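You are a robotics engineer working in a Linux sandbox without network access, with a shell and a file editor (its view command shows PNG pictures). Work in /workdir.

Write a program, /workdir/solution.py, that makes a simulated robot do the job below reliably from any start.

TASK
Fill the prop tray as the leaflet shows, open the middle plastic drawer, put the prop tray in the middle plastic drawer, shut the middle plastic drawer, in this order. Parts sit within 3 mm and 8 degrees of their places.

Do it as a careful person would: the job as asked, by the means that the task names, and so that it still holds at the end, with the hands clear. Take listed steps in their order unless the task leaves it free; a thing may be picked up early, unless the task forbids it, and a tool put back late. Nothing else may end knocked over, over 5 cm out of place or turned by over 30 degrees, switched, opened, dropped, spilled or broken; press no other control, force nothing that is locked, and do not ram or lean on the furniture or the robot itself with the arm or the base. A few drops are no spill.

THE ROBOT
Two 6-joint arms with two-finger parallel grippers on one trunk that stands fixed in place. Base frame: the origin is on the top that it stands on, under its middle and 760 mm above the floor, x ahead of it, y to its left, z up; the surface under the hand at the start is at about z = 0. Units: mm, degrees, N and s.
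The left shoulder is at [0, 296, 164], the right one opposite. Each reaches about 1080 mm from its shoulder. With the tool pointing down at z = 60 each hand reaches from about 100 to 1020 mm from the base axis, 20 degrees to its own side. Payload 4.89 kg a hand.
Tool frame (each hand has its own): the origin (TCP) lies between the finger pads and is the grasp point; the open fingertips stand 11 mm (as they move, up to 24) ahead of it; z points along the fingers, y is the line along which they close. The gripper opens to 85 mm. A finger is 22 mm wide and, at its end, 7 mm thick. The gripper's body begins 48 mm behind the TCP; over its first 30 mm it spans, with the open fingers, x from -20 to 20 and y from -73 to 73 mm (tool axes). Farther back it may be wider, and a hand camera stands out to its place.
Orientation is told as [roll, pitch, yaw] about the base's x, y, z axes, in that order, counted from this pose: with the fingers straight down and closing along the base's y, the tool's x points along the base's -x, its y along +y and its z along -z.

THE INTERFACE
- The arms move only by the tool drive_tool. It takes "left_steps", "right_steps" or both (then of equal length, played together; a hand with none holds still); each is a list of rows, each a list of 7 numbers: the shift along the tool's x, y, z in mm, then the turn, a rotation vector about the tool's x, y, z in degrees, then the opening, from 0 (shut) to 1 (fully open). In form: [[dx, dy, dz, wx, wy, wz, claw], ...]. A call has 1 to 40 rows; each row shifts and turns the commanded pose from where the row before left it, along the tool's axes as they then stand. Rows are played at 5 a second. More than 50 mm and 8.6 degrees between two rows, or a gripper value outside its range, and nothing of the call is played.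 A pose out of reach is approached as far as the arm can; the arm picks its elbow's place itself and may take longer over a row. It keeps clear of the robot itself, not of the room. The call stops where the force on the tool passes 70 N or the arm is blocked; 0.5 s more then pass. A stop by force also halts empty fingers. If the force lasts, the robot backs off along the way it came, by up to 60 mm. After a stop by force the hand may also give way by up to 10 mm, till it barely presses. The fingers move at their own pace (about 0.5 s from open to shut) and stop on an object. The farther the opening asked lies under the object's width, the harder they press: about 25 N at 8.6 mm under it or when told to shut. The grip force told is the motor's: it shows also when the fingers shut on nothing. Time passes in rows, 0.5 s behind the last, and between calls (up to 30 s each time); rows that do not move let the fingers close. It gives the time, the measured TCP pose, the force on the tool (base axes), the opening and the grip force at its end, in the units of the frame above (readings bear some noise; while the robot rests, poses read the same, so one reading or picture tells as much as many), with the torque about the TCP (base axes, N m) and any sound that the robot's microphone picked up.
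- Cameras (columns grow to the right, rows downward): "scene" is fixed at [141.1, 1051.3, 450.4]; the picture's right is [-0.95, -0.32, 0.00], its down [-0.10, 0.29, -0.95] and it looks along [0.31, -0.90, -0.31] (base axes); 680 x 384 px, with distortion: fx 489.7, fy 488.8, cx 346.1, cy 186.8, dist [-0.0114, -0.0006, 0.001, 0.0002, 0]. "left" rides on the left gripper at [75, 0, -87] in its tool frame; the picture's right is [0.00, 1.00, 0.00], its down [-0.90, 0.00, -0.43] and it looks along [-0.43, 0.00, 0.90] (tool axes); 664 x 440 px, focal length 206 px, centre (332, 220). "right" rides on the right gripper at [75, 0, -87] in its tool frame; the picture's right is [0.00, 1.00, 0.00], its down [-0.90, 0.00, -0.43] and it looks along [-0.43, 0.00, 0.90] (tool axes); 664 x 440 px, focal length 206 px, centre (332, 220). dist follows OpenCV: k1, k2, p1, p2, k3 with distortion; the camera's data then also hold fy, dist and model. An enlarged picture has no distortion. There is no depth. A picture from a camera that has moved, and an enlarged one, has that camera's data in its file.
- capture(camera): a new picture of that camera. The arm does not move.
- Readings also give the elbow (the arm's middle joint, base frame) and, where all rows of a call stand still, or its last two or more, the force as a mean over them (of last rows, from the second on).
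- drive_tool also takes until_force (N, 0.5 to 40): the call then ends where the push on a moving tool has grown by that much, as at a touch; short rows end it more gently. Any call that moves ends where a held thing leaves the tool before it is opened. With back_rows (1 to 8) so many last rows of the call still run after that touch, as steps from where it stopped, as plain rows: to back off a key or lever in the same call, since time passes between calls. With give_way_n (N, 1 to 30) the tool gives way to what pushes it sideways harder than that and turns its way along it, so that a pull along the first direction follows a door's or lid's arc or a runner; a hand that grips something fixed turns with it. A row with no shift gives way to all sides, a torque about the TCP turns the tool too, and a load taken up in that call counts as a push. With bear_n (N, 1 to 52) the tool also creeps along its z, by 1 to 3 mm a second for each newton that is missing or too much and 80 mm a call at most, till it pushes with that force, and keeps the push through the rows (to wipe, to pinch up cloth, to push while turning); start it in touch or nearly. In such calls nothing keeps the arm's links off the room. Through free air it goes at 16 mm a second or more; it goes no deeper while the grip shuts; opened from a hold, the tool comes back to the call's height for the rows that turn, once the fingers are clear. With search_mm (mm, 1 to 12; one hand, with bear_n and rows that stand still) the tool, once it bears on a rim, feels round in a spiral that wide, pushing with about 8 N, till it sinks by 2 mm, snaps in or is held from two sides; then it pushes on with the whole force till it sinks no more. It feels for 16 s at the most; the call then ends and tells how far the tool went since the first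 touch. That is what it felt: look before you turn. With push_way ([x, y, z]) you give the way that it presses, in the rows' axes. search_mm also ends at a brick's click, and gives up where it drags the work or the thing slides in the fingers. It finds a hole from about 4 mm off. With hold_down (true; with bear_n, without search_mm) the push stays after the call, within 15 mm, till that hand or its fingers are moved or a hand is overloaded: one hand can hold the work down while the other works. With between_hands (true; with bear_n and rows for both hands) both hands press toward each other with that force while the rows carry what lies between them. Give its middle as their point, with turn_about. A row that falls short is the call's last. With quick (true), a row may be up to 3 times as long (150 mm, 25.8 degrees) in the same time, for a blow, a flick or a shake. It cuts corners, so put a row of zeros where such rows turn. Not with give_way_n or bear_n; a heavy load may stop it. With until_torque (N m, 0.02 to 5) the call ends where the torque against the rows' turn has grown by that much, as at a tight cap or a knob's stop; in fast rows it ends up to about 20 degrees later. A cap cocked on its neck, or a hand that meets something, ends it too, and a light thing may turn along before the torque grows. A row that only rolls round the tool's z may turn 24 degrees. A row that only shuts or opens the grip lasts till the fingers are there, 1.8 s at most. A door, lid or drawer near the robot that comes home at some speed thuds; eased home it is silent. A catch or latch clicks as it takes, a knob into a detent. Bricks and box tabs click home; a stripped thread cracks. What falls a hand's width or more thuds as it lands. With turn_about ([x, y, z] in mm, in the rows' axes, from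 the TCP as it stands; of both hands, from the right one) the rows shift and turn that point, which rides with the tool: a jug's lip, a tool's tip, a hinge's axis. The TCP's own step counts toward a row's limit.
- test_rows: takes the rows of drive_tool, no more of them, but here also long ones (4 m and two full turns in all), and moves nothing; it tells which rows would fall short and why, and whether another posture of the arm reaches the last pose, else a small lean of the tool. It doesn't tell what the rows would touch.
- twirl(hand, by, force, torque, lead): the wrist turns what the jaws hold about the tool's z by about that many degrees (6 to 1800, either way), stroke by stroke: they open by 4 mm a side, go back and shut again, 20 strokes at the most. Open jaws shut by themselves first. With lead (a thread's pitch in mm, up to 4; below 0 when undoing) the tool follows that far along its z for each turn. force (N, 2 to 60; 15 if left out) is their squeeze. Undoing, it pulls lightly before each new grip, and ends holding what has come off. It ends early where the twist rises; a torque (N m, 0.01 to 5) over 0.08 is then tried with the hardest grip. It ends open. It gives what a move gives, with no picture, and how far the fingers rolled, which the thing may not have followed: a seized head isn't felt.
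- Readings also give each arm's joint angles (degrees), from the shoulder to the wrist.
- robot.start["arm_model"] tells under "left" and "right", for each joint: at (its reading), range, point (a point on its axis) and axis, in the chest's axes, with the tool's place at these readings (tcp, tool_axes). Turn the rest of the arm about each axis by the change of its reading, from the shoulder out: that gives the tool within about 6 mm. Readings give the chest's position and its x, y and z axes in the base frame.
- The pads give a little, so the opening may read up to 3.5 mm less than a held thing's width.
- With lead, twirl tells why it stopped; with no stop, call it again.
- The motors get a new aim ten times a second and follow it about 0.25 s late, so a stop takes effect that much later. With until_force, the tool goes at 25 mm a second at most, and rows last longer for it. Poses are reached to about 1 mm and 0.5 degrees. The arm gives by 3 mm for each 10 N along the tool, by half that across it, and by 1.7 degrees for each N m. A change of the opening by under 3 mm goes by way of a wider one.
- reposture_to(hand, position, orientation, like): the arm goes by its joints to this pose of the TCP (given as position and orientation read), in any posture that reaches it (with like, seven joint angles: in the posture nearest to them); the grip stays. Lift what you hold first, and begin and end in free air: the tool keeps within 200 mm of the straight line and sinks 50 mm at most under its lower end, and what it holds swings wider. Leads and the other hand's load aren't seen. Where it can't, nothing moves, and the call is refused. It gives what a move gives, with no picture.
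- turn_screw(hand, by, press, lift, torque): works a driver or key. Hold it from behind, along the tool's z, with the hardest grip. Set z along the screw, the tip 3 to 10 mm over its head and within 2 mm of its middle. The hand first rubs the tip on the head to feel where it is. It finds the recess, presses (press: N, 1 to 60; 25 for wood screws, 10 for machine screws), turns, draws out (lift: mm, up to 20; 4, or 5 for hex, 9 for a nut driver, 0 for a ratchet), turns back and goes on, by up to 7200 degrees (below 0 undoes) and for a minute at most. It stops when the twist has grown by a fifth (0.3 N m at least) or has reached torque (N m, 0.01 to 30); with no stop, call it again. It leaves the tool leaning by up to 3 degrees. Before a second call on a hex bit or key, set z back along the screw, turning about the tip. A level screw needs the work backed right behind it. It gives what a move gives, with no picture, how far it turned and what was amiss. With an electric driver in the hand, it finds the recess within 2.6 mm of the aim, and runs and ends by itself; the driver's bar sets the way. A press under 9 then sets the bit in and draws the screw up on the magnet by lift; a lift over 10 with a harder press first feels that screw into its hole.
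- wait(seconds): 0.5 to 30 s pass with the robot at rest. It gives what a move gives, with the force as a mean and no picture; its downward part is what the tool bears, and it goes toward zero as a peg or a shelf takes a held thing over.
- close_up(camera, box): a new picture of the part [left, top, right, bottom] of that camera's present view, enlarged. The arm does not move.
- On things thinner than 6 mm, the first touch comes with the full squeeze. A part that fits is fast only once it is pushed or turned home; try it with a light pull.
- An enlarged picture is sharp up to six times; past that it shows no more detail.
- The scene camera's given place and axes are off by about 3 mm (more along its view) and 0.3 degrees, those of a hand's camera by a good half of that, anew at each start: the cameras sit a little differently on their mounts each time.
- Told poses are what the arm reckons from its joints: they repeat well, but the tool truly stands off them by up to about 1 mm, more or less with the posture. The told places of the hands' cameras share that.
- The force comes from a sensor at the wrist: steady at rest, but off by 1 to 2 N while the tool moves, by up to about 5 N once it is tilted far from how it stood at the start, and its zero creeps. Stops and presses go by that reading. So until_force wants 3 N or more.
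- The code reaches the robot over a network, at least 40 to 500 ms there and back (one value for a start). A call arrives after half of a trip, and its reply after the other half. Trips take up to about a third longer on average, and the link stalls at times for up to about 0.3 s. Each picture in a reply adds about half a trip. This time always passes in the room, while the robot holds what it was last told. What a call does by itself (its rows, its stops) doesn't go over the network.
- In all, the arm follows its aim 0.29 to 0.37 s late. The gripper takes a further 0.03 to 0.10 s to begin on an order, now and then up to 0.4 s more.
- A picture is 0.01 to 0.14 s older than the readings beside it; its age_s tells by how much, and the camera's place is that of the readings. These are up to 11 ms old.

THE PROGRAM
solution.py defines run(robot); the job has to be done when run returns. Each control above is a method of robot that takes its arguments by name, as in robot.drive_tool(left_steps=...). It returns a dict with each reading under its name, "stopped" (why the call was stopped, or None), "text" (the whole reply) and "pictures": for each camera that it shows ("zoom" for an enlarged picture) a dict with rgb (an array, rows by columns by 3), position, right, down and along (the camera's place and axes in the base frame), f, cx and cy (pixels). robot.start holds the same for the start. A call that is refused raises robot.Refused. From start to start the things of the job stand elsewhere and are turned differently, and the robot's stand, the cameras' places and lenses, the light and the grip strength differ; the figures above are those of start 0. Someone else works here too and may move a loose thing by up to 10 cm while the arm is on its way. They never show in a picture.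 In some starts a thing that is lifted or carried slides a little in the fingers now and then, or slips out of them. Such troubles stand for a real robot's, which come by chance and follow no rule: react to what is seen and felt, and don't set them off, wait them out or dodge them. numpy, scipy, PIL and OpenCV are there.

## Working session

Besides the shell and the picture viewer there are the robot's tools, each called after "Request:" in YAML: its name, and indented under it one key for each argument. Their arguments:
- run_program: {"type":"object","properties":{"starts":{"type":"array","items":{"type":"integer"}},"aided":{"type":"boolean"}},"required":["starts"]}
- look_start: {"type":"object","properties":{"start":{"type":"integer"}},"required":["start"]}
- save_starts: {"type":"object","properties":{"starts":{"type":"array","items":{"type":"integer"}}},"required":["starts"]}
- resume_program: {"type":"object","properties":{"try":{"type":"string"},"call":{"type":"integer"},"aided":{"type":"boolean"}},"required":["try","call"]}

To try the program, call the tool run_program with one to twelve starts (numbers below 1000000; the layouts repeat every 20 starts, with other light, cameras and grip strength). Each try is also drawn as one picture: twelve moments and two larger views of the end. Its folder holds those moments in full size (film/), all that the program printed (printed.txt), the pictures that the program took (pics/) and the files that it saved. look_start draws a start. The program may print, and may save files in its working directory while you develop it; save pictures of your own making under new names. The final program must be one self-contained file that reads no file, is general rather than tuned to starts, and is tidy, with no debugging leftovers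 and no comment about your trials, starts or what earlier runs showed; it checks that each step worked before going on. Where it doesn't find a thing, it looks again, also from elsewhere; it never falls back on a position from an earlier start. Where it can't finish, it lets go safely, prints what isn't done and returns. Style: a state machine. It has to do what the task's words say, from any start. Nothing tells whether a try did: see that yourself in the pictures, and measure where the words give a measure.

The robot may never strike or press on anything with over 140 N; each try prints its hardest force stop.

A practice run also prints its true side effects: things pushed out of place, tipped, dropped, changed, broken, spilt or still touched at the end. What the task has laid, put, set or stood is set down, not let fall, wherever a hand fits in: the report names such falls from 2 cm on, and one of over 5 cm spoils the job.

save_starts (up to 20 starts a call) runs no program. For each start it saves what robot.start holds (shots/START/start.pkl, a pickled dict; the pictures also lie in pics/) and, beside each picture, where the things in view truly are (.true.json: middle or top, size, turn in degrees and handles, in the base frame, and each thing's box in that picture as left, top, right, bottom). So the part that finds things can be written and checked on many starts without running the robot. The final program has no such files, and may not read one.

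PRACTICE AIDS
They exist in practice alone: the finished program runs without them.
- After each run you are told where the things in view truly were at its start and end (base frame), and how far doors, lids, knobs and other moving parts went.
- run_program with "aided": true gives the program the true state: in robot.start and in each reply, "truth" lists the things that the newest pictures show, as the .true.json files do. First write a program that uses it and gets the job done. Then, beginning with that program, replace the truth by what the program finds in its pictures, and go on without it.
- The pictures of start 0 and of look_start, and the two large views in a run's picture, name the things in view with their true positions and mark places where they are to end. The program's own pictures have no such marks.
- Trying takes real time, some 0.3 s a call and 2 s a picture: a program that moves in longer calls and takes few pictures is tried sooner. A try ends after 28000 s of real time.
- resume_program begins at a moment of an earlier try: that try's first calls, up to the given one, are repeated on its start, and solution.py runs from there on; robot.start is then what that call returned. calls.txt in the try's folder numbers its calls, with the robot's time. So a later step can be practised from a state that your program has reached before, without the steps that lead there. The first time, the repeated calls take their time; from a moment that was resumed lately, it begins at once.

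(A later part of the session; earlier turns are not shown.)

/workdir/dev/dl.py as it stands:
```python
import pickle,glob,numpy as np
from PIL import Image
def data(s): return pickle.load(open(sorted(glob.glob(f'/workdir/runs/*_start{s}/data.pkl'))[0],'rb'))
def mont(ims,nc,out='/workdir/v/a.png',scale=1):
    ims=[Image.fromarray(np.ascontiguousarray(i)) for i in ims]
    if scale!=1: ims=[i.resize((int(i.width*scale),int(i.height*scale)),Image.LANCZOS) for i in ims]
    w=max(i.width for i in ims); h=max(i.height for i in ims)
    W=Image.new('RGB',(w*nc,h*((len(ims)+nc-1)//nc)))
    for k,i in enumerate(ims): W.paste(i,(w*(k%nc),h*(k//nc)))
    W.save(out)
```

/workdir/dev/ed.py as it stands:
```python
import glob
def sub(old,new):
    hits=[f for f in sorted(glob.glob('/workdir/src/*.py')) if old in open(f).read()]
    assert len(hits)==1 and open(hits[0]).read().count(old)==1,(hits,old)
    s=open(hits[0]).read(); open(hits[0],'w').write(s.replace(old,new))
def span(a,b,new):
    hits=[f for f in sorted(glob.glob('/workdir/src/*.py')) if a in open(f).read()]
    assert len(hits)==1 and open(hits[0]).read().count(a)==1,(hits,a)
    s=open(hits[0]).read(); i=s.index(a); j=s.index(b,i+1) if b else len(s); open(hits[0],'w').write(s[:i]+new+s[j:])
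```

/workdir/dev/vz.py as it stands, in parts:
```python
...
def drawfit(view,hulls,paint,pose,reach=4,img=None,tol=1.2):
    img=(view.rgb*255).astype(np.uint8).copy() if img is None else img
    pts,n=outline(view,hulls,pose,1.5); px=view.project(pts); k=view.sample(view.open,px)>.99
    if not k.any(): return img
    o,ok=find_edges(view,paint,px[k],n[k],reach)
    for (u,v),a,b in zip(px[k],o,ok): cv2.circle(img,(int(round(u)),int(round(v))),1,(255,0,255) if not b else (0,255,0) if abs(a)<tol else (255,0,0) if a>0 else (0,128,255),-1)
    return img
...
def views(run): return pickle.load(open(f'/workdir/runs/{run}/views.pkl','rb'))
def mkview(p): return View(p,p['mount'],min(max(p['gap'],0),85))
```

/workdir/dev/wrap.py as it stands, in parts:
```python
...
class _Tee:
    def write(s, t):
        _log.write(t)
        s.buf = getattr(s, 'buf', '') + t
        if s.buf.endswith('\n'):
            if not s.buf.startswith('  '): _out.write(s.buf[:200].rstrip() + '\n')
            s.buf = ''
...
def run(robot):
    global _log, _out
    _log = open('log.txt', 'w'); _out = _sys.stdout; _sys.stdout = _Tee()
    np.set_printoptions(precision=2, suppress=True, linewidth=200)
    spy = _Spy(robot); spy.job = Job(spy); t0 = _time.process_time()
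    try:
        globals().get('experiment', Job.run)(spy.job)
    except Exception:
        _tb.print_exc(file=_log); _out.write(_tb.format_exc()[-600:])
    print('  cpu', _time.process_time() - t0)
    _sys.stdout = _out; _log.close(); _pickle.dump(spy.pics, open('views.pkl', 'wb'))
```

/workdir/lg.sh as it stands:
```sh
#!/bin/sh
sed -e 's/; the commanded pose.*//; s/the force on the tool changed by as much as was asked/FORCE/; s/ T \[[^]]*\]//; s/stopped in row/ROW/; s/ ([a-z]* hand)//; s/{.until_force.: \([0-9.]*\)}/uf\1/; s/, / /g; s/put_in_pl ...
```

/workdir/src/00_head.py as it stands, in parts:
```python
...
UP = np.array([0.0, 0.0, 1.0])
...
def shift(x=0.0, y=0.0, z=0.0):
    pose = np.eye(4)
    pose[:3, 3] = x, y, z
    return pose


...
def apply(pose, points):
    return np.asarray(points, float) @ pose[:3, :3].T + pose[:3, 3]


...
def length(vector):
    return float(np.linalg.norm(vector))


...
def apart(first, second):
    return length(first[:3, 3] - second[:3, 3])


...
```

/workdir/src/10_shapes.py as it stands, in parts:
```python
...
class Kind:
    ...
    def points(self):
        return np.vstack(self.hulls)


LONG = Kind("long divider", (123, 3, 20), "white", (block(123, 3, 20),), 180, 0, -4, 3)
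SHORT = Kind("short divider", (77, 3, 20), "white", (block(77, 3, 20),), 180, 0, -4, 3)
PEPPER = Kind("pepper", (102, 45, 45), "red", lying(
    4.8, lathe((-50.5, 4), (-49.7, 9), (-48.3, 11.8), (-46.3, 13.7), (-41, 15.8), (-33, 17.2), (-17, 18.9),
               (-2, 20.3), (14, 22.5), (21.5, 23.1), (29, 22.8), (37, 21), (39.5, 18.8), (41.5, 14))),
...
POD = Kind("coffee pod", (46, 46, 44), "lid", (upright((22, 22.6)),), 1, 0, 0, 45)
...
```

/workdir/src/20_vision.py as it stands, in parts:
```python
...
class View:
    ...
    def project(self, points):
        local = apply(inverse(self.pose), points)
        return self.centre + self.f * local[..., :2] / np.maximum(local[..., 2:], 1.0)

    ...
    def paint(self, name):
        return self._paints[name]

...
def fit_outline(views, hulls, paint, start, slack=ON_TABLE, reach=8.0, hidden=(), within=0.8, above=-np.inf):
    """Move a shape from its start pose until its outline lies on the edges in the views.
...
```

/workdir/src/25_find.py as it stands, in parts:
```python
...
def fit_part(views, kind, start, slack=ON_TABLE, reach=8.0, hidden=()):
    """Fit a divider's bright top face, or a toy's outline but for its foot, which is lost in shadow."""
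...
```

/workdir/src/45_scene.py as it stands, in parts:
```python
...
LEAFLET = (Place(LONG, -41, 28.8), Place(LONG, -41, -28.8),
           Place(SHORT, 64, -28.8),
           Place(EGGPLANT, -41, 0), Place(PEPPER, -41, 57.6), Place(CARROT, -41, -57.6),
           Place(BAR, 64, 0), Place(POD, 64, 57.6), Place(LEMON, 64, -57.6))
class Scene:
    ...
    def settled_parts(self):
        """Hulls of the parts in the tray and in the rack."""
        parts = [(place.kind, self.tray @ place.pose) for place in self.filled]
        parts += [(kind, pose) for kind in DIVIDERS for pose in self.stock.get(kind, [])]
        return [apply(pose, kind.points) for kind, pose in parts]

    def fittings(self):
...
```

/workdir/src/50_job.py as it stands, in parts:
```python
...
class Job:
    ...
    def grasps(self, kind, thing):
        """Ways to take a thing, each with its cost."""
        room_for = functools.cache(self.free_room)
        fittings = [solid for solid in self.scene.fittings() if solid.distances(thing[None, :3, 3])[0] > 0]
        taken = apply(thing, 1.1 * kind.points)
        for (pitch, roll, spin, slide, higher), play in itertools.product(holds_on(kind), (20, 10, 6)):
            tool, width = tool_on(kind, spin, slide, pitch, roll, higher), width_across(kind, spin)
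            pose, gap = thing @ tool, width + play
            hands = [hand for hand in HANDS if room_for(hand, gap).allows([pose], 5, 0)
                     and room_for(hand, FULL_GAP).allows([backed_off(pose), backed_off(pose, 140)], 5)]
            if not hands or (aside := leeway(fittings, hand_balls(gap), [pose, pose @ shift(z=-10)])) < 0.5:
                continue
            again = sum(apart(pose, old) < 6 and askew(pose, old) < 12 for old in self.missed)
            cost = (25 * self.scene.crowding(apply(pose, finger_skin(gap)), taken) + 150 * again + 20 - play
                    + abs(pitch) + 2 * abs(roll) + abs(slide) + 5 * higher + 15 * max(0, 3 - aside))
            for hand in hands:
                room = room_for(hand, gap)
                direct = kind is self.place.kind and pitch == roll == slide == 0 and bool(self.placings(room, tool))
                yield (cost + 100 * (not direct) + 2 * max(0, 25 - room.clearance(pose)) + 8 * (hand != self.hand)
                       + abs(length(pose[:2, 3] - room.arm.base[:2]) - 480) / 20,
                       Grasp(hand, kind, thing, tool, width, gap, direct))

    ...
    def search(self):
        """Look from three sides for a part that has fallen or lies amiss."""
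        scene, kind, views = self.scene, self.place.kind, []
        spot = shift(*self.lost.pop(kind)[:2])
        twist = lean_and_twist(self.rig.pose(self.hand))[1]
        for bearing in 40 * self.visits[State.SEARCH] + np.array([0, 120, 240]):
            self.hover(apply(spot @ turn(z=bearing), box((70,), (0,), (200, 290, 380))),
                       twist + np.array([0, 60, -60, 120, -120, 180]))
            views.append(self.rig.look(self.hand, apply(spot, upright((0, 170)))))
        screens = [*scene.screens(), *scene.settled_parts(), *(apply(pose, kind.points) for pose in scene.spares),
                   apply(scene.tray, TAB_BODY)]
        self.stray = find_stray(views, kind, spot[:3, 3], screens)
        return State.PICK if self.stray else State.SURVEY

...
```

Request:
run_program:
  starts: [31,33,34,35,36,37,38,39]
  aided: true

```text
start 31: the program ran to its end; ended at 367 s after 203 calls; force stops 0; side effects: none; picture: runs/021_start31/film.png
truly, at the start (base frame, mm): prop tray middle [279.0, -20.0, 28.0], turned -92.0 degrees; long divider middle [478.0, 64.0, 22.0], turned -96.0 degrees; long divider middle [523.0, 60.0, 22.0], turned -96.0 degrees; short divider middle [568.0, 55.0, 22.0], turned -96.0 degrees; toy carrot middle [254.0, -210.0, 20.0], turned -7.0 degrees; toy eggplant middle [246.0, -356.0, 16.0], turned 76.0 degrees; toy pepper middle [601.0, -340.0, 22.0], turned -109.0 degrees; toy lemon middle [335.0, -407.0, 25.0], turned 142.0 degrees; flat wooden bar middle [691.0, -332.0, 8.0], turned 40.0 degrees; coffee pod middle [528.0, -510.0, 22.0], turned -25.0 degrees; toy carrot middle [457.0, 193.0, 20.0], turned 168.0 degrees; toy eggplant middle [310.0, 168.0, 16.0], turned 111.0 degrees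; toy lemon middle [471.0, 348.0, 25.0], turned -174.0 degrees; coffee pod middle [247.0, 280.0, 22.0], turned 103.0 degrees; middle plastic drawer middle [787.0, -511.0, 136.0], slid to 0.0 (shut 0.0, open 210.0); middle plastic drawer inside top [762.0, -470.0, 122.0], turned -148.0 degrees
truly, at the end (base frame, mm): prop tray middle [280.0, -22.0, 28.0], turned -92.0 degrees; long divider middle [253.0, 20.0, 14.0], turned -92.0 degrees; long divider middle [309.0, 18.0, 14.0], turned -92.0 degrees; short divider middle [249.0, -85.0, 14.0], turned -92.0 degrees; toy carrot middle [224.0, 20.0, 24.0], turned -92.0 degrees; toy eggplant middle [246.0, -356.0, 16.0], turned 76.0 degrees; toy pepper middle [340.0, 17.0, 26.0], turned -91.0 degrees; toy lemon middle [335.0, -407.0, 25.0], turned 142.0 degrees; flat wooden bar middle [279.0, -86.0, 12.0], turned 88.0 degrees; coffee pod middle [336.0, -87.0, 26.0], turned -95.0 degrees; toy carrot middle [457.0, 193.0, 20.0], turned 168.0 degrees; toy eggplant middle [281.0, 18.0, 20.0], turned -91.0 degrees; toy lemon middle [471.0, 348.0, 25.0], turned -174.0 degrees; coffee pod middle [247.0, 280.0, 22.0], turned 103.0 degrees; middle plastic drawer middle [787.0, -511.0, 136.0], slid to 0.0 (shut 0.0, open 210.0); middle plastic drawer inside top [762.0, -470.0, 122.0], turned -148.0 degrees
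truly, parts that move: middle plastic drawer slides from 0 (shut) to 210 (open) mm: 0 at the start, 0 to 0 on the way, 0 at the end
l simplex
  - use 'En'  to specify a maximum roundoff error less than 4.3e-13.
  - trace execution with 'T3' to see the determinant for each point.

If the input is lower dimensional:
  - use 'QJ' to joggle the input and make it full dimensional
  - use 'Qbk:0Bk:0' to delete coordinate k from the input.  You should
    pick the coordinate with the least range.  The hull will have the
    correct topology.
  - determine the flat containing the points, rotate the points
    into a coordinate plane, and delete the other coordinates.
  - add one or more points to make the input full dimensional.

start 33: the program ran to its end; ended at 405 s after 223 calls; force stops 0; side effects: none; picture: runs/021_start33/film.png
truly, at the start (base frame, mm): prop tray middle [292.0, 12.0, 28.0], turned -77.0 degrees; long divider middle [457.0, 72.0, 22.0], turned -88.0 degrees; long divider middle [502.0, 73.0, 22.0], turned -88.0 degrees; short divider middle [547.0, 75.0, 22.0], turned -88.0 degrees; toy carrot middle [251.0, -402.0, 20.0], turned -12.0 degrees; toy eggplant middle [269.0, -196.0, 16.0], turned -11.0 degrees; toy pepper middle [584.0, -300.0, 22.0], turned -95.0 degrees; toy lemon middle [355.0, -452.0, 25.0], turned 92.0 degrees; flat wooden bar middle [677.0, -235.0, 8.0], turned -135.0 degrees; coffee pod middle [476.0, -521.0, 22.0], turned 102.0 degrees; toy carrot middle [469.0, 357.0, 20.0], turned -172.0 degrees; toy eggplant middle [272.0, 220.0, 16.0], turned 24.0 degrees; toy lemon middle [375.0, 500.0, 25.0], turned -32.0 degrees; coffee pod middle [353.0, 318.0, 22.0], turned 66.0 degrees; middle plastic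 drawer middle [721.0, -554.0, 136.0], slid to 0.0 (shut 0.0, open 210.0); middle plastic drawer inside top [703.0, -509.0, 122.0], turned -158.0 degrees
truly, at the end (base frame, mm): prop tray middle [293.0, 7.0, 28.0], turned -77.0 degrees; long divider middle [256.0, 40.0, 14.0], turned -76.0 degrees; long divider middle [311.0, 53.0, 14.0], turned -77.0 degrees; short divider middle [280.0, -62.0, 14.0], turned -77.0 degrees; toy carrot middle [251.0, -402.0, 20.0], turned -12.0 degrees; toy eggplant middle [269.0, -196.0, 16.0], turned -11.0 degrees; toy pepper middle [341.0, 59.0, 26.0], turned -77.0 degrees; toy lemon middle [355.0, -452.0, 25.0], turned 92.0 degrees; flat wooden bar middle [309.0, -57.0, 12.0], turned -77.0 degrees; coffee pod middle [476.0, -521.0, 22.0], turned 102.0 degrees; toy carrot middle [228.0, 34.0, 24.0], turned -76.0 degrees; toy eggplant middle [284.0, 45.0, 20.0], turned -77.0 degrees; toy lemon middle [375.0, 500.0, 25.0], turned -32.0 degrees; coffee pod middle [364.0, -42.0, 26.0], turned 16.0 degrees; middle plastic drawer middle [721.0, -554.0, 136.0], slid to 0.0 (shut 0.0, open 210.0); middle plastic drawer inside top [703.0, -509.0, 122.0], turned -158.0 degrees
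truly, parts that move: middle plastic drawer slides from 0 (shut) to 210 (open) mm: 0 at the start, 0 to 0 on the way, 0 at the end
PICK: the fingers did not close on the wooden bar
l simplex
  - use 'En'  to specify a maximum roundoff error less than 4.2e-13.
  - trace execution with 'T3' to see the determinant for each point.

If the input is lower dimensional:
  - use 'QJ' to joggle the input and make it full dimensional
  - use 'Qbk:0Bk:0' to delete coordinate k from the input.  You should
    pick the coordinate with the least range.  The hull will have the
    correct topology.
  - determine the flat containing the points, rotate the points
    into a coordinate plane, and delete the other coordinates.
  - add one or more points to make the input full dimensional.

start 34: the program ran to its end; ended at 343 s after 192 calls; force stops 0; side effects: none; picture: runs/021_start34/film.png
truly, at the start (base frame, mm): prop tray middle [252.0, -18.0, 28.0], turned 37.0 degrees; long divider middle [460.0, 81.0, 22.0], turned -109.0 degrees; long divider middle [503.0, 67.0, 22.0], turned -109.0 degrees; short divider middle [545.0, 52.0, 22.0], turned -109.0 degrees; toy carrot middle [356.0, -426.0, 20.0], turned 81.0 degrees; toy eggplant middle [252.0, -226.0, 16.0], turned -159.0 degrees; toy pepper middle [614.0, -199.0, 22.0], turned 149.0 degrees; toy lemon middle [446.0, -481.0, 25.0], turned 31.0 degrees; flat wooden bar middle [574.0, -368.0, 8.0], turned -54.0 degrees; coffee pod middle [320.0, -312.0, 22.0], turned 152.0 degrees; toy carrot middle [327.0, 330.0, 20.0], turned 115.0 degrees; toy eggplant middle [261.0, 205.0, 16.0], turned 134.0 degrees; toy lemon middle [475.0, 216.0, 25.0], turned -150.0 degrees; coffee pod middle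 [408.0, 370.0, 22.0], turned -3.0 degrees; middle plastic drawer middle [802.0, -483.0, 136.0], slid to 0.0 (shut 0.0, open 210.0); middle plastic drawer inside top [761.0, -458.0, 122.0], turned -122.0 degrees
truly, at the end (base frame, mm): prop tray middle [248.0, -22.0, 28.0], turned 37.0 degrees; long divider middle [233.0, -70.0, 14.0], turned -143.0 degrees; long divider middle [198.0, -24.0, 14.0], turned -143.0 degrees; short divider middle [317.0, -6.0, 14.0], turned -143.0 degrees; toy carrot middle [250.0, -93.0, 24.0], turned 37.0 degrees; toy eggplant middle [252.0, -226.0, 16.0], turned -159.0 degrees; toy pepper middle [180.0, -2.0, 26.0], turned 36.0 degrees; toy lemon middle [446.0, -481.0, 25.0], turned 31.0 degrees; flat wooden bar middle [298.0, 16.0, 12.0], turned 38.0 degrees; coffee pod middle [320.0, -312.0, 22.0], turned 152.0 degrees; toy carrot middle [327.0, 330.0, 20.0], turned 115.0 degrees; toy eggplant middle [216.0, -47.0, 20.0], turned 37.0 degrees; toy lemon middle [475.0, 216.0, 25.0], turned -150.0 degrees; coffee pod middle [264.0, 63.0, 26.0], turned -55.0 degrees; middle plastic drawer middle [802.0, -483.0, 136.0], slid to 0.0 (shut 0.0, open 210.0); middle plastic drawer inside top [761.0, -458.0, 122.0], turned -122.0 degrees
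truly, parts that move: middle plastic drawer slides from 0 (shut) to 210 (open) mm: 0 at the start, 0 to 0 on the way, 0 at the end
l simplex
  - use 'En'  to specify a maximum roundoff error less than 3.5e-13.
  - trace execution with 'T3' to see the determinant for each point.

If the input is lower dimensional:
  - use 'QJ' to joggle the input and make it full dimensional
  - use 'Qbk:0Bk:0' to delete coordinate k from the input.  You should
    pick the coordinate with the least range.  The hull will have the
    correct topology.
  - determine the flat containing the points, rotate the points
    into a coordinate plane, and delete the other coordinates.
  - add one or more points to make the input full dimensional.

start 35: the program ran to its end; ended at 333 s after 192 calls; force stops 0; side effects: none; picture: runs/021_start35/film.png
truly, at the start (base frame, mm): prop tray middle [290.0, 10.0, 28.0], turned -90.0 degrees; long divider middle [417.0, 61.0, 22.0], turned -89.0 degrees; long divider middle [462.0, 62.0, 22.0], turned -89.0 degrees; short divider middle [507.0, 62.0, 22.0], turned -89.0 degrees; toy carrot middle [322.0, -243.0, 20.0], turned 65.0 degrees; toy eggplant middle [213.0, -154.0, 16.0], turned 157.0 degrees; toy pepper middle [440.0, -419.0, 22.0], turned 160.0 degrees; toy lemon middle [315.0, -402.0, 25.0], turned 54.0 degrees; flat wooden bar middle [556.0, -168.0, 8.0], turned 164.0 degrees; coffee pod middle [198.0, -329.0, 22.0], turned -122.0 degrees; toy carrot middle [407.0, 267.0, 20.0], turned 176.0 degrees; toy eggplant middle [239.0, 177.0, 16.0], turned -132.0 degrees; toy lemon middle [282.0, 315.0, 25.0], turned -87.0 degrees; coffee pod middle [372.0, 471.0, 22.0], turned 112.0 degrees; middle plastic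 drawer middle [756.0, -485.0, 136.0], slid to 0.0 (shut 0.0, open 210.0); top plastic drawer middle [756.0, -485.0, 216.0], slid to 0.0 (shut 0.0, open 210.0)
truly, at the end (base frame, mm): prop tray middle [287.0, 5.0, 28.0], turned -90.0 degrees; long divider middle [259.0, 47.0, 14.0], turned -91.0 degrees; long divider middle [316.0, 46.0, 14.0], turned -90.0 degrees; short divider middle [259.0, -58.0, 14.0], turned -90.0 degrees; toy carrot middle [230.0, 45.0, 24.0], turned -90.0 degrees; toy eggplant middle [213.0, -154.0, 16.0], turned 157.0 degrees; toy pepper middle [344.0, 45.0, 26.0], turned -90.0 degrees; toy lemon middle [315.0, -402.0, 25.0], turned 54.0 degrees; flat wooden bar middle [286.0, -59.0, 12.0], turned 90.0 degrees; coffee pod middle [198.0, -329.0, 22.0], turned -122.0 degrees; toy carrot middle [407.0, 267.0, 20.0], turned 176.0 degrees; toy eggplant middle [289.0, 46.0, 20.0], turned -91.0 degrees; toy lemon middle [282.0, 315.0, 25.0], turned -87.0 degrees; coffee pod middle [346.0, -59.0, 26.0], turned 146.0 degrees; middle plastic drawer middle [756.0, -485.0, 136.0], slid to 0.0 (shut 0.0, open 210.0); middle plastic drawer inside top [726.0, -448.0, 122.0], turned -141.0 degrees
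truly, parts that move: middle plastic drawer slides from 0 (shut) to 210 (open) mm: 0 at the start, 0 to 0 on the way, 0 at the end; top plastic drawer slides from 0 (shut) to 210 (open) mm: 0 at the start, 0 to 0 on the way, 0 at the end
l simplex
  - use 'En'  to specify a maximum roundoff error less than 4.2e-13.
  - trace execution with 'T3' to see the determinant for each point.

If the input is lower dimensional:
  - use 'QJ' to joggle the input and make it full dimensional
  - use 'Qbk:0Bk:0' to delete coordinate k from the input.  You should
    pick the coordinate with the least range.  The hull will have the
    correct topology.
  - determine the flat containing the points, rotate the points
    into a coordinate plane, and delete the other coordinates.
  - add one or more points to make the input full dimensional.

start 36: the program ran to its end; ended at 679 s after 337 calls; force stops 0; side effects: none; picture: runs/021_start36/film.png
truly, at the start (base frame, mm): prop tray middle [273.0, 33.0, 28.0], turned 112.0 degrees; long divider middle [464.0, 71.0, 22.0], turned -86.0 degrees; long divider middle [509.0, 74.0, 22.0], turned -86.0 degrees; short divider middle [553.0, 76.0, 22.0], turned -86.0 degrees; toy carrot middle [265.0, -420.0, 20.0], turned -137.0 degrees; toy eggplant middle [287.0, -186.0, 16.0], turned 161.0 degrees; toy pepper middle [586.0, -343.0, 22.0], turned -88.0 degrees; toy lemon middle [399.0, -413.0, 25.0], turned 51.0 degrees; flat wooden bar middle [369.0, -309.0, 8.0], turned -3.0 degrees; coffee pod middle [506.0, -486.0, 22.0], turned -95.0 degrees; toy carrot middle [296.0, 332.0, 20.0], turned -31.0 degrees; toy eggplant middle [512.0, 222.0, 16.0], turned -176.0 degrees; toy lemon middle [454.0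, 319.0, 25.0], turned 70.0 degrees; coffee pod middle [514.0, 443.0, 22.0], turned -161.0 degrees; middle plastic drawer middle [778.0, -523.0, 136.0], slid to 0.0 (shut 0.0, open 210.0); middle plastic drawer inside top [753.0, -482.0, 122.0], turned -149.0 degrees
truly, at the end (base frame, mm): prop tray middle [274.0, 30.0, 28.0], turned 111.0 degrees; long divider middle [316.0, 3.0, 14.0], turned -68.0 degrees; long divider middle [263.0, -19.0, 14.0], turned -69.0 degrees; short divider middle [278.0, 101.0, 14.0], turned -69.0 degrees; toy carrot middle [265.0, -420.0, 20.0], turned -137.0 degrees; toy eggplant middle [289.0, -8.0, 20.0], turned 111.0 degrees; toy pepper middle [236.0, -30.0, 26.0], turned 111.0 degrees; toy lemon middle [399.0, -413.0, 25.0], turned 51.0 degrees; flat wooden bar middle [251.0, 91.0, 12.0], turned -68.0 degrees; coffee pod middle [506.0, -486.0, 22.0], turned -95.0 degrees; toy carrot middle [343.0, 13.0, 24.0], turned 111.0 degrees; toy eggplant middle [512.0, 222.0, 16.0], turned -176.0 degrees; toy lemon middle [454.0, 319.0, 25.0], turned 70.0 degrees; coffee pod middle [198.0, 69.0, 26.0], turned -178.0 degrees; middle plastic drawer middle [778.0, -523.0, 136.0], slid to 0.0 (shut 0.0, open 210.0); middle plastic drawer inside top [753.0, -482.0, 122.0], turned -149.0 degrees
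truly, parts that move: middle plastic drawer slides from 0 (shut) to 210 (open) mm: 0 at the start, 0 to 0 on the way, 0 at the end
ADJUST: pepper [1.9 1.  0.1]
l simplex
  - use 'En'  to specify a maximum roundoff error less than 2.9e-13.
  - trace execution with 'T3' to see the determinant for each point.

If the input is lower dimensional:
  - use 'QJ' to joggle the input and make it full dimensional
  - use 'Qbk:0Bk:0' to delete coordinate k from the input.  You should
    pick the coordinate with the least range.  The hull will have the
    correct topology.
  - determine the flat containing the points, rotate the points
    into a coordinate plane, and delete the other coordinates.
  - add one or more points to make the input full dimensional.

start 37: the program ran to its end; ended at 411 s after 230 calls; force stops 0; side effects: none; picture: runs/021_start37/film.png
truly, at the start (base frame, mm): prop tray middle [289.0, -6.0, 28.0], turned -89.0 degrees; long divider middle [456.0, 68.0, 22.0], turned -94.0 degrees; long divider middle [501.0, 64.0, 22.0], turned -94.0 degrees; short divider middle [546.0, 61.0, 22.0], turned -94.0 degrees; toy carrot middle [450.0, -479.0, 20.0], turned -148.0 degrees; toy eggplant middle [350.0, -237.0, 16.0], turned -10.0 degrees; toy pepper middle [618.0, -384.0, 22.0], turned -102.0 degrees; toy lemon middle [268.0, -470.0, 25.0], turned 69.0 degrees; flat wooden bar middle [666.0, -233.0, 8.0], turned 29.0 degrees; coffee pod middle [489.0, -50.0, 22.0], turned -86.0 degrees; toy carrot middle [305.0, 205.0, 20.0], turned -168.0 degrees; toy eggplant middle [473.0, 298.0, 16.0], turned 37.0 degrees; toy lemon middle [344.0, 436.0, 25.0], turned 165.0 degrees; coffee pod middle [329.0, 344.0, 22.0], turned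 102.0 degrees; middle plastic drawer middle [803.0, -501.0, 136.0], slid to 0.0 (shut 0.0, open 210.0); middle plastic drawer inside top [766.0, -471.0, 122.0], turned -130.0 degrees
truly, at the end (base frame, mm): prop tray middle [288.0, -11.0, 28.0], turned -89.0 degrees; long divider middle [259.0, 30.0, 14.0], turned -89.0 degrees; long divider middle [316.0, 31.0, 14.0], turned -89.0 degrees; short divider middle [261.0, -75.0, 14.0], turned -89.0 degrees; toy carrot middle [450.0, -479.0, 20.0], turned -148.0 degrees; toy eggplant middle [350.0, -237.0, 16.0], turned -10.0 degrees; toy pepper middle [345.0, 31.0, 26.0], turned -89.0 degrees; toy lemon middle [268.0, -470.0, 25.0], turned 69.0 degrees; flat wooden bar middle [289.0, -75.0, 12.0], turned 91.0 degrees; coffee pod middle [489.0, -50.0, 22.0], turned -86.0 degrees; toy carrot middle [229.0, 29.0, 24.0], turned -89.0 degrees; toy eggplant middle [288.0, 29.0, 20.0], turned -88.0 degrees; toy lemon middle [344.0, 436.0, 25.0], turned 165.0 degrees; coffee pod middle [348.0, -73.0, 26.0], turned 149.0 degrees; middle plastic drawer middle [803.0, -501.0, 136.0], slid to 0.0 (shut 0.0, open 210.0); middle plastic drawer inside top [766.0, -471.0, 122.0], turned -130.0 degrees
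truly, parts that move: middle plastic drawer slides from 0 (shut) to 210 (open) mm: 0 at the start, 0 to 0 on the way, 0 at the end
ADJUST: carrot [ 0.3 -2.5 -0.3]
ADJUST: wooden bar [-1.2 -1.6 -0.2]
l simplex
  - use 'En'  to specify a maximum roundoff error less than 4.3e-13.
  - trace execution with 'T3' to see the determinant for each point.

If the input is lower dimensional:
  - use 'QJ' to joggle the input and make it full dimensional
  - use 'Qbk:0Bk:0' to delete coordinate k from the input.  You should
    pick the coordinate with the least range.  The hull will have the
    correct topology.
  - determine the flat containing the points, rotate the points
    into a coordinate plane, and delete the other coordinates.
  - add one or more points to make the input full dimensional.

start 38: the program ran to its end; ended at 478 s after 242 calls; force stops 0; side effects: none; picture: runs/021_start38/film.png
truly, at the start (base frame, mm): prop tray middle [291.0, 43.0, 28.0], turned 162.0 degrees; long divider middle [463.0, 77.0, 22.0], turned -88.0 degrees; long divider middle [508.0, 78.0, 22.0], turned -88.0 degrees; short divider middle [553.0, 80.0, 22.0], turned -88.0 degrees; toy carrot middle [350.0, -237.0, 20.0], turned -166.0 degrees; toy eggplant middle [242.0, -142.0, 16.0], turned -37.0 degrees; toy pepper middle [587.0, -242.0, 22.0], turned -90.0 degrees; toy lemon middle [333.0, -425.0, 25.0], turned -75.0 degrees; flat wooden bar middle [724.0, 12.0, 8.0], turned -2.0 degrees; coffee pod middle [466.0, -393.0, 22.0], turned -166.0 degrees; toy carrot middle [527.0, 243.0, 20.0], turned 96.0 degrees; toy eggplant middle [306.0, 319.0, 16.0], turned 155.0 degrees; toy lemon middle [377.0, 411.0, 25.0], turned 16.0 degrees; coffee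 pod middle [414.0, 331.0, 22.0], turned -154.0 degrees; middle plastic drawer middle [795.0, -506.0, 136.0], slid to 0.0 (shut 0.0, open 210.0); middle plastic drawer inside top [768.0, -466.0, 122.0], turned -146.0 degrees
truly, at the end (base frame, mm): prop tray middle [297.0, 39.0, 28.0], turned 161.0 degrees; long divider middle [345.0, 53.0, 14.0], turned -19.0 degrees; long divider middle [327.0, -2.0, 14.0], turned -19.0 degrees; short divider middle [245.0, 86.0, 14.0], turned -19.0 degrees; toy carrot middle [350.0, -237.0, 20.0], turned -166.0 degrees; toy eggplant middle [336.0, 26.0, 20.0], turned 162.0 degrees; toy pepper middle [319.0, -29.0, 26.0], turned 161.0 degrees; toy lemon middle [333.0, -425.0, 25.0], turned -75.0 degrees; flat wooden bar middle [239.0, 59.0, 12.0], turned -18.0 degrees; coffee pod middle [466.0, -393.0, 22.0], turned -166.0 degrees; toy carrot middle [355.0, 81.0, 24.0], turned 162.0 degrees; toy eggplant middle [306.0, 319.0, 16.0], turned 155.0 degrees; toy lemon middle [377.0, 411.0, 25.0], turned 16.0 degrees; coffee pod middle [220.0, 5.0, 26.0], turned 121.0 degrees; middle plastic drawer middle [795.0, -506.0, 136.0], slid to 0.0 (shut 0.0, open 210.0); middle plastic drawer inside top [768.0, -466.0, 122.0], turned -146.0 degrees
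truly, parts that move: middle plastic drawer slides from 0 (shut) to 210 (open) mm: 0 at the start, 0 to 0 on the way, 0 at the end
ADJUST: carrot [-1.2 -1.4  0.4]
ADJUST: eggplant [ 0.4 -2.3 -1.1]
ADJUST: carrot [-0.  -2.6 -2. ]
ADJUST: coffee pod [-1.6 -0.8 -0. ]
l simplex
  - use 'En'  to specify a maximum roundoff error less than 2.7e-13.
  - trace execution with 'T3' to see the determinant for each point.

If the input is lower dimensional:
  - use 'QJ' to joggle the input and make it full dimensional
  - use 'Qbk:0Bk:0' to delete coordinate k from the input.  You should
    pick the coordinate with the least range.  The hull will have the
    correct topology.
  - determine the flat containing the points, rotate the points
    into a coordinate plane, and delete the other coordinates.
  - add one or more points to make the input full dimensional.

start 39: the program ran to its end; ended at 373 s after 207 calls; force stops 0; side effects: none; picture: runs/021_start39/film.png
truly, at the start (base frame, mm): prop tray middle [313.0, -57.0, 28.0], turned -5.0 degrees; long divider middle [478.0, 26.0, 22.0], turned -93.0 degrees; long divider middle [523.0, 23.0, 22.0], turned -93.0 degrees; short divider middle [568.0, 21.0, 22.0], turned -93.0 degrees; toy carrot middle [428.0, -469.0, 20.0], turned -2.0 degrees; toy eggplant middle [304.0, -347.0, 16.0], turned -23.0 degrees; toy pepper middle [659.0, -359.0, 22.0], turned -139.0 degrees; toy lemon middle [319.0, -483.0, 25.0], turned 102.0 degrees; flat wooden bar middle [708.0, 66.0, 8.0], turned -112.0 degrees; coffee pod middle [587.0, -232.0, 22.0], turned 86.0 degrees; toy carrot middle [424.0, 256.0, 20.0], turned 64.0 degrees; toy eggplant middle [458.0, 141.0, 16.0], turned 168.0 degrees;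 toy lemon middle [343.0, 131.0, 25.0], turned -87.0 degrees; coffee pod middle [248.0, 117.0, 22.0], turned -10.0 degrees; middle plastic drawer middle [795.0, -528.0, 136.0], slid to 0.0 (shut 0.0, open 210.0); middle plastic drawer inside top [766.0, -490.0, 122.0], turned -142.0 degrees
truly, at the end (base frame, mm): prop tray middle [313.0, -56.0, 28.0], turned -5.0 degrees; long divider middle [270.0, -81.0, 14.0], turned -5.0 degrees; long divider middle [274.0, -24.0, 14.0], turned -5.0 degrees; short divider middle [374.0, -89.0, 14.0], turned -5.0 degrees; toy carrot middle [428.0, -469.0, 20.0], turned -2.0 degrees; toy eggplant middle [304.0, -347.0, 16.0], turned -23.0 degrees; toy pepper middle [278.0, 5.0, 26.0], turned -5.0 degrees; toy lemon middle [319.0, -483.0, 25.0], turned 102.0 degrees; flat wooden bar middle [376.0, -62.0, 12.0], turned 175.0 degrees; coffee pod middle [382.0, -4.0, 26.0], turned 114.0 degrees; toy carrot middle [268.0, -109.0, 24.0], turned -4.0 degrees; toy eggplant middle [273.0, -53.0, 20.0], turned -5.0 degrees; toy lemon middle [343.0, 131.0, 25.0], turned -87.0 degrees; coffee pod middle [248.0, 117.0, 22.0], turned -10.0 degrees; middle plastic drawer middle [795.0, -528.0, 136.0], slid to 0.0 (shut 0.0, open 210.0); middle plastic drawer inside top [766.0, -490.0, 122.0], turned -142.0 degrees
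truly, parts that move: middle plastic drawer slides from 0 (shut) to 210 (open) mm: 0 at the start, 0 to 0 on the way, 0 at the end
l simplex
  - use 'En'  to specify a maximum roundoff error less than 4.1e-13.
  - trace execution with 'T3' to see the determinant for each point.

If the input is lower dimensional:
  - use 'QJ' to joggle the input and make it full dimensional
  - use 'Qbk:0Bk:0' to delete coordinate k from the input.  You should
    pick the coordinate with the least range.  The hull will have the
    correct topology.
  - determine the flat containing the points, rotate the points
    into a coordinate plane, and delete the other coordinates.
  - add one or more points to make the input full dimensional.
```

```bash
cd /workdir && python3 - <<'E'
exec(open('dev/ed.py').read())
sub('''        return [apply(pose, kind.points) for kind, pose in parts]
''','''        return [apply(pose, kind.body) for kind, pose in parts]
''')
sub('''        return np.vstack(self.hulls)
''','''        return np.vstack(self.hulls)

    @property
    def body(self):
        """Its points and the ground under them."""
        return np.vstack([self.points, self.points * (1, 1, 0) - self.size[2] / 2 * UP])
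''')
sub('apply(thing, 1.1 * kind.points)','apply(thing, 1.1 * kind.body)')
sub('*(apply(pose, kind.points) for pose in scene.spares)','*(apply(pose, kind.body) for pose in scene.spares)')
E
sed -i 's/_tb.format_exc()\[-600:\]/"CRASH " + repr(_sys.exc_info()[1])[:150]/' dev/wrap.py
./lg.sh 021_start36 150 | grep -E '^ +(state|grasp|sight|stray)|^[A-Z]' | awk '{printf "%s | ", $0} END {print ""}' | sed 's/   */ /g' | cut -c1-5000
```

```text
 state SURVEY | state INSPECT | state PICK | grasp long divider right 9 True 23 [509. 73. 22.] [-0. 0. 20.] | sight [0.48 0.29 0.06 0.99] | state PLACE | state INSPECT | state PICK | grasp long divider right 8 True 23 [464. 70. 22.] [-0. 0. 20.] | sight [0.67 0.12 0.05 0.99] | state PLACE | state INSPECT | state PICK | grasp short divider right 11 True 23 [554. 77. 22.] [-0. 0. 20.] | sight [-1.7 0.06 0.13 1. ] | state PLACE | state INSPECT | state PICK | grasp eggplant right 8 True 51.3 [ 288. -186. 16.] [16. 0. 21.] | sight [0.56 1.19 0.14 1. ] | state PLACE | state INSPECT | state PICK | grasp pepper right 2 True 62.6 [ 585. -345. 22.] [ 6. 0. 19.] | sight [-0.7 0.67 -0.54 0.97] | state PLACE | state INSPECT | state PICK | grasp carrot left 31 True 60 [295. 332. 20.] [16. -0. 20.] | sight [ 0.93 1.36 -0.34 1. ] | state PLACE | state INSPECT | state ADJUST | ADJUST: pepper [1.9 1. 0.1] | state INSPECT | state PICK | grasp wooden bar right 16 True 52 [ 369. -307. 8.] [ 0. -0. 26.] | sight [0.73 1.51 0.11 0.97] | state PLACE | state INSPECT | state PICK | grasp coffee pod left 9 True 65 [514. 443. 22.] [-0. 0. 22.] | sight [ 0.05 -0.27 -61.98 0.96] | state PLACE | state INSPECT | state SEARCH | stray [(1.02 44 np.float64(199.3) np.float64(69.1) np.float64(26.0))] | state PICK | grasp coffee pod left 5 True 65 [199. 69. 26.] [-0. 0. 22.]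 | sight [-0.41 0.04 0. 1. ] | state PLACE | state INSPECT | state SEARCH | stray [(0.81 44 np.float64(196.9) np.float64(69.8) np.float64(26.0))] | state PICK | grasp coffee pod left 5 True 65 [197. 70. 26.] [-0. 0. 22.] | sight [ 0.26 -0.78 0. 1. ] | state PLACE | state INSPECT | state SEARCH | stray [(0.92 44 np.float64(197.4) np.float64(70.1) np.float64(26.0))] | state PICK | grasp coffee pod left 5 True 65 [197. 70. 26.] [-0. 0. 22.] | sight [ 0.11 -0.54 0. 1. ] | state PLACE | state INSPECT | state SEARCH | stray [(0.83 44 np.float64(197.3) np.float64(70.7) np.float64(26.0))] | state PICK | grasp coffee pod left 5 True 65 [197. 71. 26.] [-0. 0. 22.] | sight [ 0.47 -0.51 0. 1. ] | state PLACE | state INSPECT | state SEARCH | stray [(0.85 44 np.float64(196.5) np.float64(70.2) np.float64(26.0))] | state PICK | grasp coffee pod left 5 True 65 [196. 70. 26.] [-0. 0. 22.] | sight [ 0.55 -0.65 0. 1. ] | state PLACE | state INSPECT | state PICK | Traceback (most recent call last): | state = steps[state]() | grasp = self.choose_grasp([self.stray] if self.stray else [(self.place.kind pose) for pose in stock]) | While executing: | qhull i Qt | Options selected for Qhull 2020.2.r 2020/08/31: | The input to qhull appears to be less than 3 dimensional or a | Qhull could not construct a clearly convex simplex from points: | The center point is coplanar with a facet or a vertex is coplanar | These points either have a maximum or minimum x-coordinate or | The min and max coordinates for each dimension are: | If the input should be full dimensional you have several options that | If the input is lower dimensional: | 
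```

```bash
cd /workdir && ./lg.sh 021_start36 150 | grep -B9 -E 'sits coffee' | grep -E 'pic|sits coffee' | cut -c1-70; grep -h 'sits' runs/02*/log.txt runs/01[78]*/log.txt | sed 's/[][]/ /g' | awk '{k=$2; v=$NF; n[k]++; if(v<0.7) l[k]=l[k]" "v} END {for(k in n) print k,n[k],l[k]}'; python3 - <<'E'
exec(open('dev/vz.py').read())
V=views('021_start36'); ks=[k for k in V if V[k]['who']=='inspect/locate_tray' and 7 in V[k]['filled']]
ims=[]
for k in ks[:1]+ks[-1:]:
    v=mkview(V[k]); t=V[k]['tray']@LEAFLET[7].pose
    ims+= [drawfit(v,POD.hulls,'lid',t), np.dstack([v.paint('lid')*np.uint8(255)]*3)]
mont(ims,2)
E
```

```text
#205 pic inspect/locate_tray ('coffee pod' [199.0 69.0 26.0] 166.0 0)
   sits coffee pod [ 1.57  2.3  -0.    0.4 ]
#232 pic inspect/locate_tray ('coffee pod' [197.0 69.0 26.0] 98.0 0)
   sits coffee pod [-3.45  1.42 -0.    0.44]
#258 pic inspect/locate_tray ('coffee pod' [198.0 69.0 26.0] 29.0 0)
   sits coffee pod [-3.07  1.38  0.    0.45]
#284 pic inspect/locate_tray ('coffee pod' [198.0 70.0 26.0] -40.0 0)
   sits coffee pod [-2.87 -0.31  0.    0.42]
#311 pic inspect/locate_tray ('coffee pod' [197.0 69.0 26.0] -109.0 0)
   sits coffee pod [-3.23  0.92  0.    0.44]
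#337 pic inspect/locate_tray ('coffee pod' [198.0 69.0 26.0] -178.0 0)
   sits coffee pod [ 0.   -0.49  0.    0.82]
wooden 76  0. 0. 0.
eggplant 150 
carrot 104 
short 170 
long 418  0.14 0.12 0.05 0.1 0.07 0.06 0.04
coffee 50  0.4 0.44 0.45 0.42 0.44 0.62 0.42 0.61 0.41
lemon 21 
pepper 125 
```

View /workdir/v/a.png

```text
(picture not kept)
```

```bash
cd /workdir && grep -n "def body" src/*.py; cat > dev/t40.py <<'E'
exec(open('dev/vz.py').read())
import glob
res={}
for f in sorted(glob.glob('runs/01[5-9]*/views.pkl')+glob.glob('runs/02*/views.pkl')):
    run=f.split('/')[1]; V=views(run)
    for k,p in V.items():
        if not p.get('truth') or p.get('gap') is None: continue
        pods=[t for t in p['truth'] if t['name']=='coffee pod']
        if p['who']=='inspect/locate_tray':
            t=[t for t in pods if length(np.array(t['centre'])-(p['tray']@LEAFLET[7].pose)[:3,3])<8]; key='tray' if p['tray'][2,3]<50 else 'drawer'
        elif p['who']=='pick/sight' and p['place']==7:
            v=mkview(p); t=[t for t in pods if length(np.array(t['centre'][:2])-v.tool[:2,3])<20]; key='table'
        elif p['who'].endswith('tool_in_part') and p['place']==7:
            t=[t for t in pods if t['centre'][2]>50]; key='held'
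        else: continue
        if not t: continue
        v=mkview(p); T=shift(*t[0]['centre']); st=T@shift(1.5,-1.5)
        a=fit_part([v],POD,st,reach=12)
        b=fit_outline([v],POD.hulls,'blueness',st,(30,30,0,0,0,0),12,(),1.0)
        c=fit_outline([v],POD.hulls,'blueness',a.pose,(30,30,0,0,0,0),6,(),1.0)
        res.setdefault(key,[]).append([x for q in (a,b,c) for x in (apart(q.pose,T),q.support)])
for k,r in res.items():
    r=np.array(r); print(k,len(r),'mean',r.mean(0),'max',r.max(0)[::2],'min sup',r.min(0)[1::2])
E
python3 dev/t40.py
```

```text
src/10_shapes.py:45:    def body(self):
table 27 mean [1.04 0.93 1.07 0.93 0.88 0.96] max [3.83 3.42 2.22] min sup [0.49 0.54 0.82]
tray 66 mean [1.63 0.89 1.46 0.77 1.47 0.76] max [5.08 4.81 4.8 ] min sup [0.39 0.54 0.54]
drawer 31 mean [1.27 0.79 1.23 0.67 1.22 0.67] max [3.5  2.49 2.49] min sup [0.32 0.52 0.52]
held 13 mean [3.83 0.58 3.81 0.55 3.72 0.57] max [5.47 7.18 5.6 ] min sup [0.45 0.37 0.35]
```

```bash
cd /workdir && cat >> dev/t40.py <<'E'
E
python3 - <<'E'
s=open('/workdir/dev/t40.py').read()
s=s.replace("        res.setdefault","        if key in('tray','drawer'): ALL.append((run,k,key,T,a,b,c))\n        res.setdefault").replace("res={}","res={};ALL=[]")
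s+='''
ims=[]
sel=sorted(ALL,key=lambda x:-apart(x[5].pose,x[3]))[:4]+sorted(ALL,key=lambda x:x[5].support)[:4]
for run,k,key,T,a,b,c in sel:
    p=views(run)[k]; v=mkview(p); print(run,k,key,(a.pose-T)[:2,3],round(a.support,2),(b.pose-T)[:2,3],round(b.support,2))
    im=drawfit(v,POD.hulls,'blueness',b.pose); u,w=v.project(apply(T,(0,0,22))).astype(int)
    im=np.pad(im,((100,100),(100,100),(0,0)))[w+20:w+180,u+20:u+180]; ims.append(cv2.resize(im,(400,400)))
cv2.imwrite('v/a.png',np.vstack([np.hstack(ims[:4]),np.hstack(ims[4:])])[...,::-1])
'''
open('/workdir/dev/t40.py','w').write(s)
E
python3 dev/t40.py
```

```text
table 27 mean [1.04 0.93 1.07 0.93 0.88 0.96] max [3.83 3.42 2.22] min sup [0.49 0.54 0.82]
tray 66 mean [1.63 0.89 1.46 0.77 1.47 0.76] max [5.08 4.81 4.8 ] min sup [0.39 0.54 0.54]
drawer 31 mean [1.27 0.79 1.23 0.67 1.22 0.67] max [3.5  2.49 2.49] min sup [0.32 0.52 0.52]
held 13 mean [3.83 0.58 3.81 0.55 3.72 0.57] max [5.47 7.18 5.6 ] min sup [0.45 0.37 0.35]
015_start20 215 tray [ 4.27 -2.77] 1.0 [ 4.02 -2.65] 1.0
015_start20 221 tray [ 4.25 -2.62] 0.99 [ 4.04 -2.53] 1.0
015_start20 218 tray [ 4.26 -2.6 ] 1.0 [ 4.05 -2.44] 1.0
015_start20 222 tray [ 4.2 -2.8] 0.62 [ 3.85 -2.61] 0.75
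015_start20 327 drawer [-0.46  1.  ] 1.0 [-0.5   2.44] 0.52
015_start20 320 drawer [-0.51  0.73] 1.0 [-0.32  2.22] 0.54
018_start27 203 tray [1.01 0.59] 1.0 [0.92 1.58] 0.54
015_start20 341 drawer [-0.42  0.58] 1.0 [-0.58  2.09] 0.55
```

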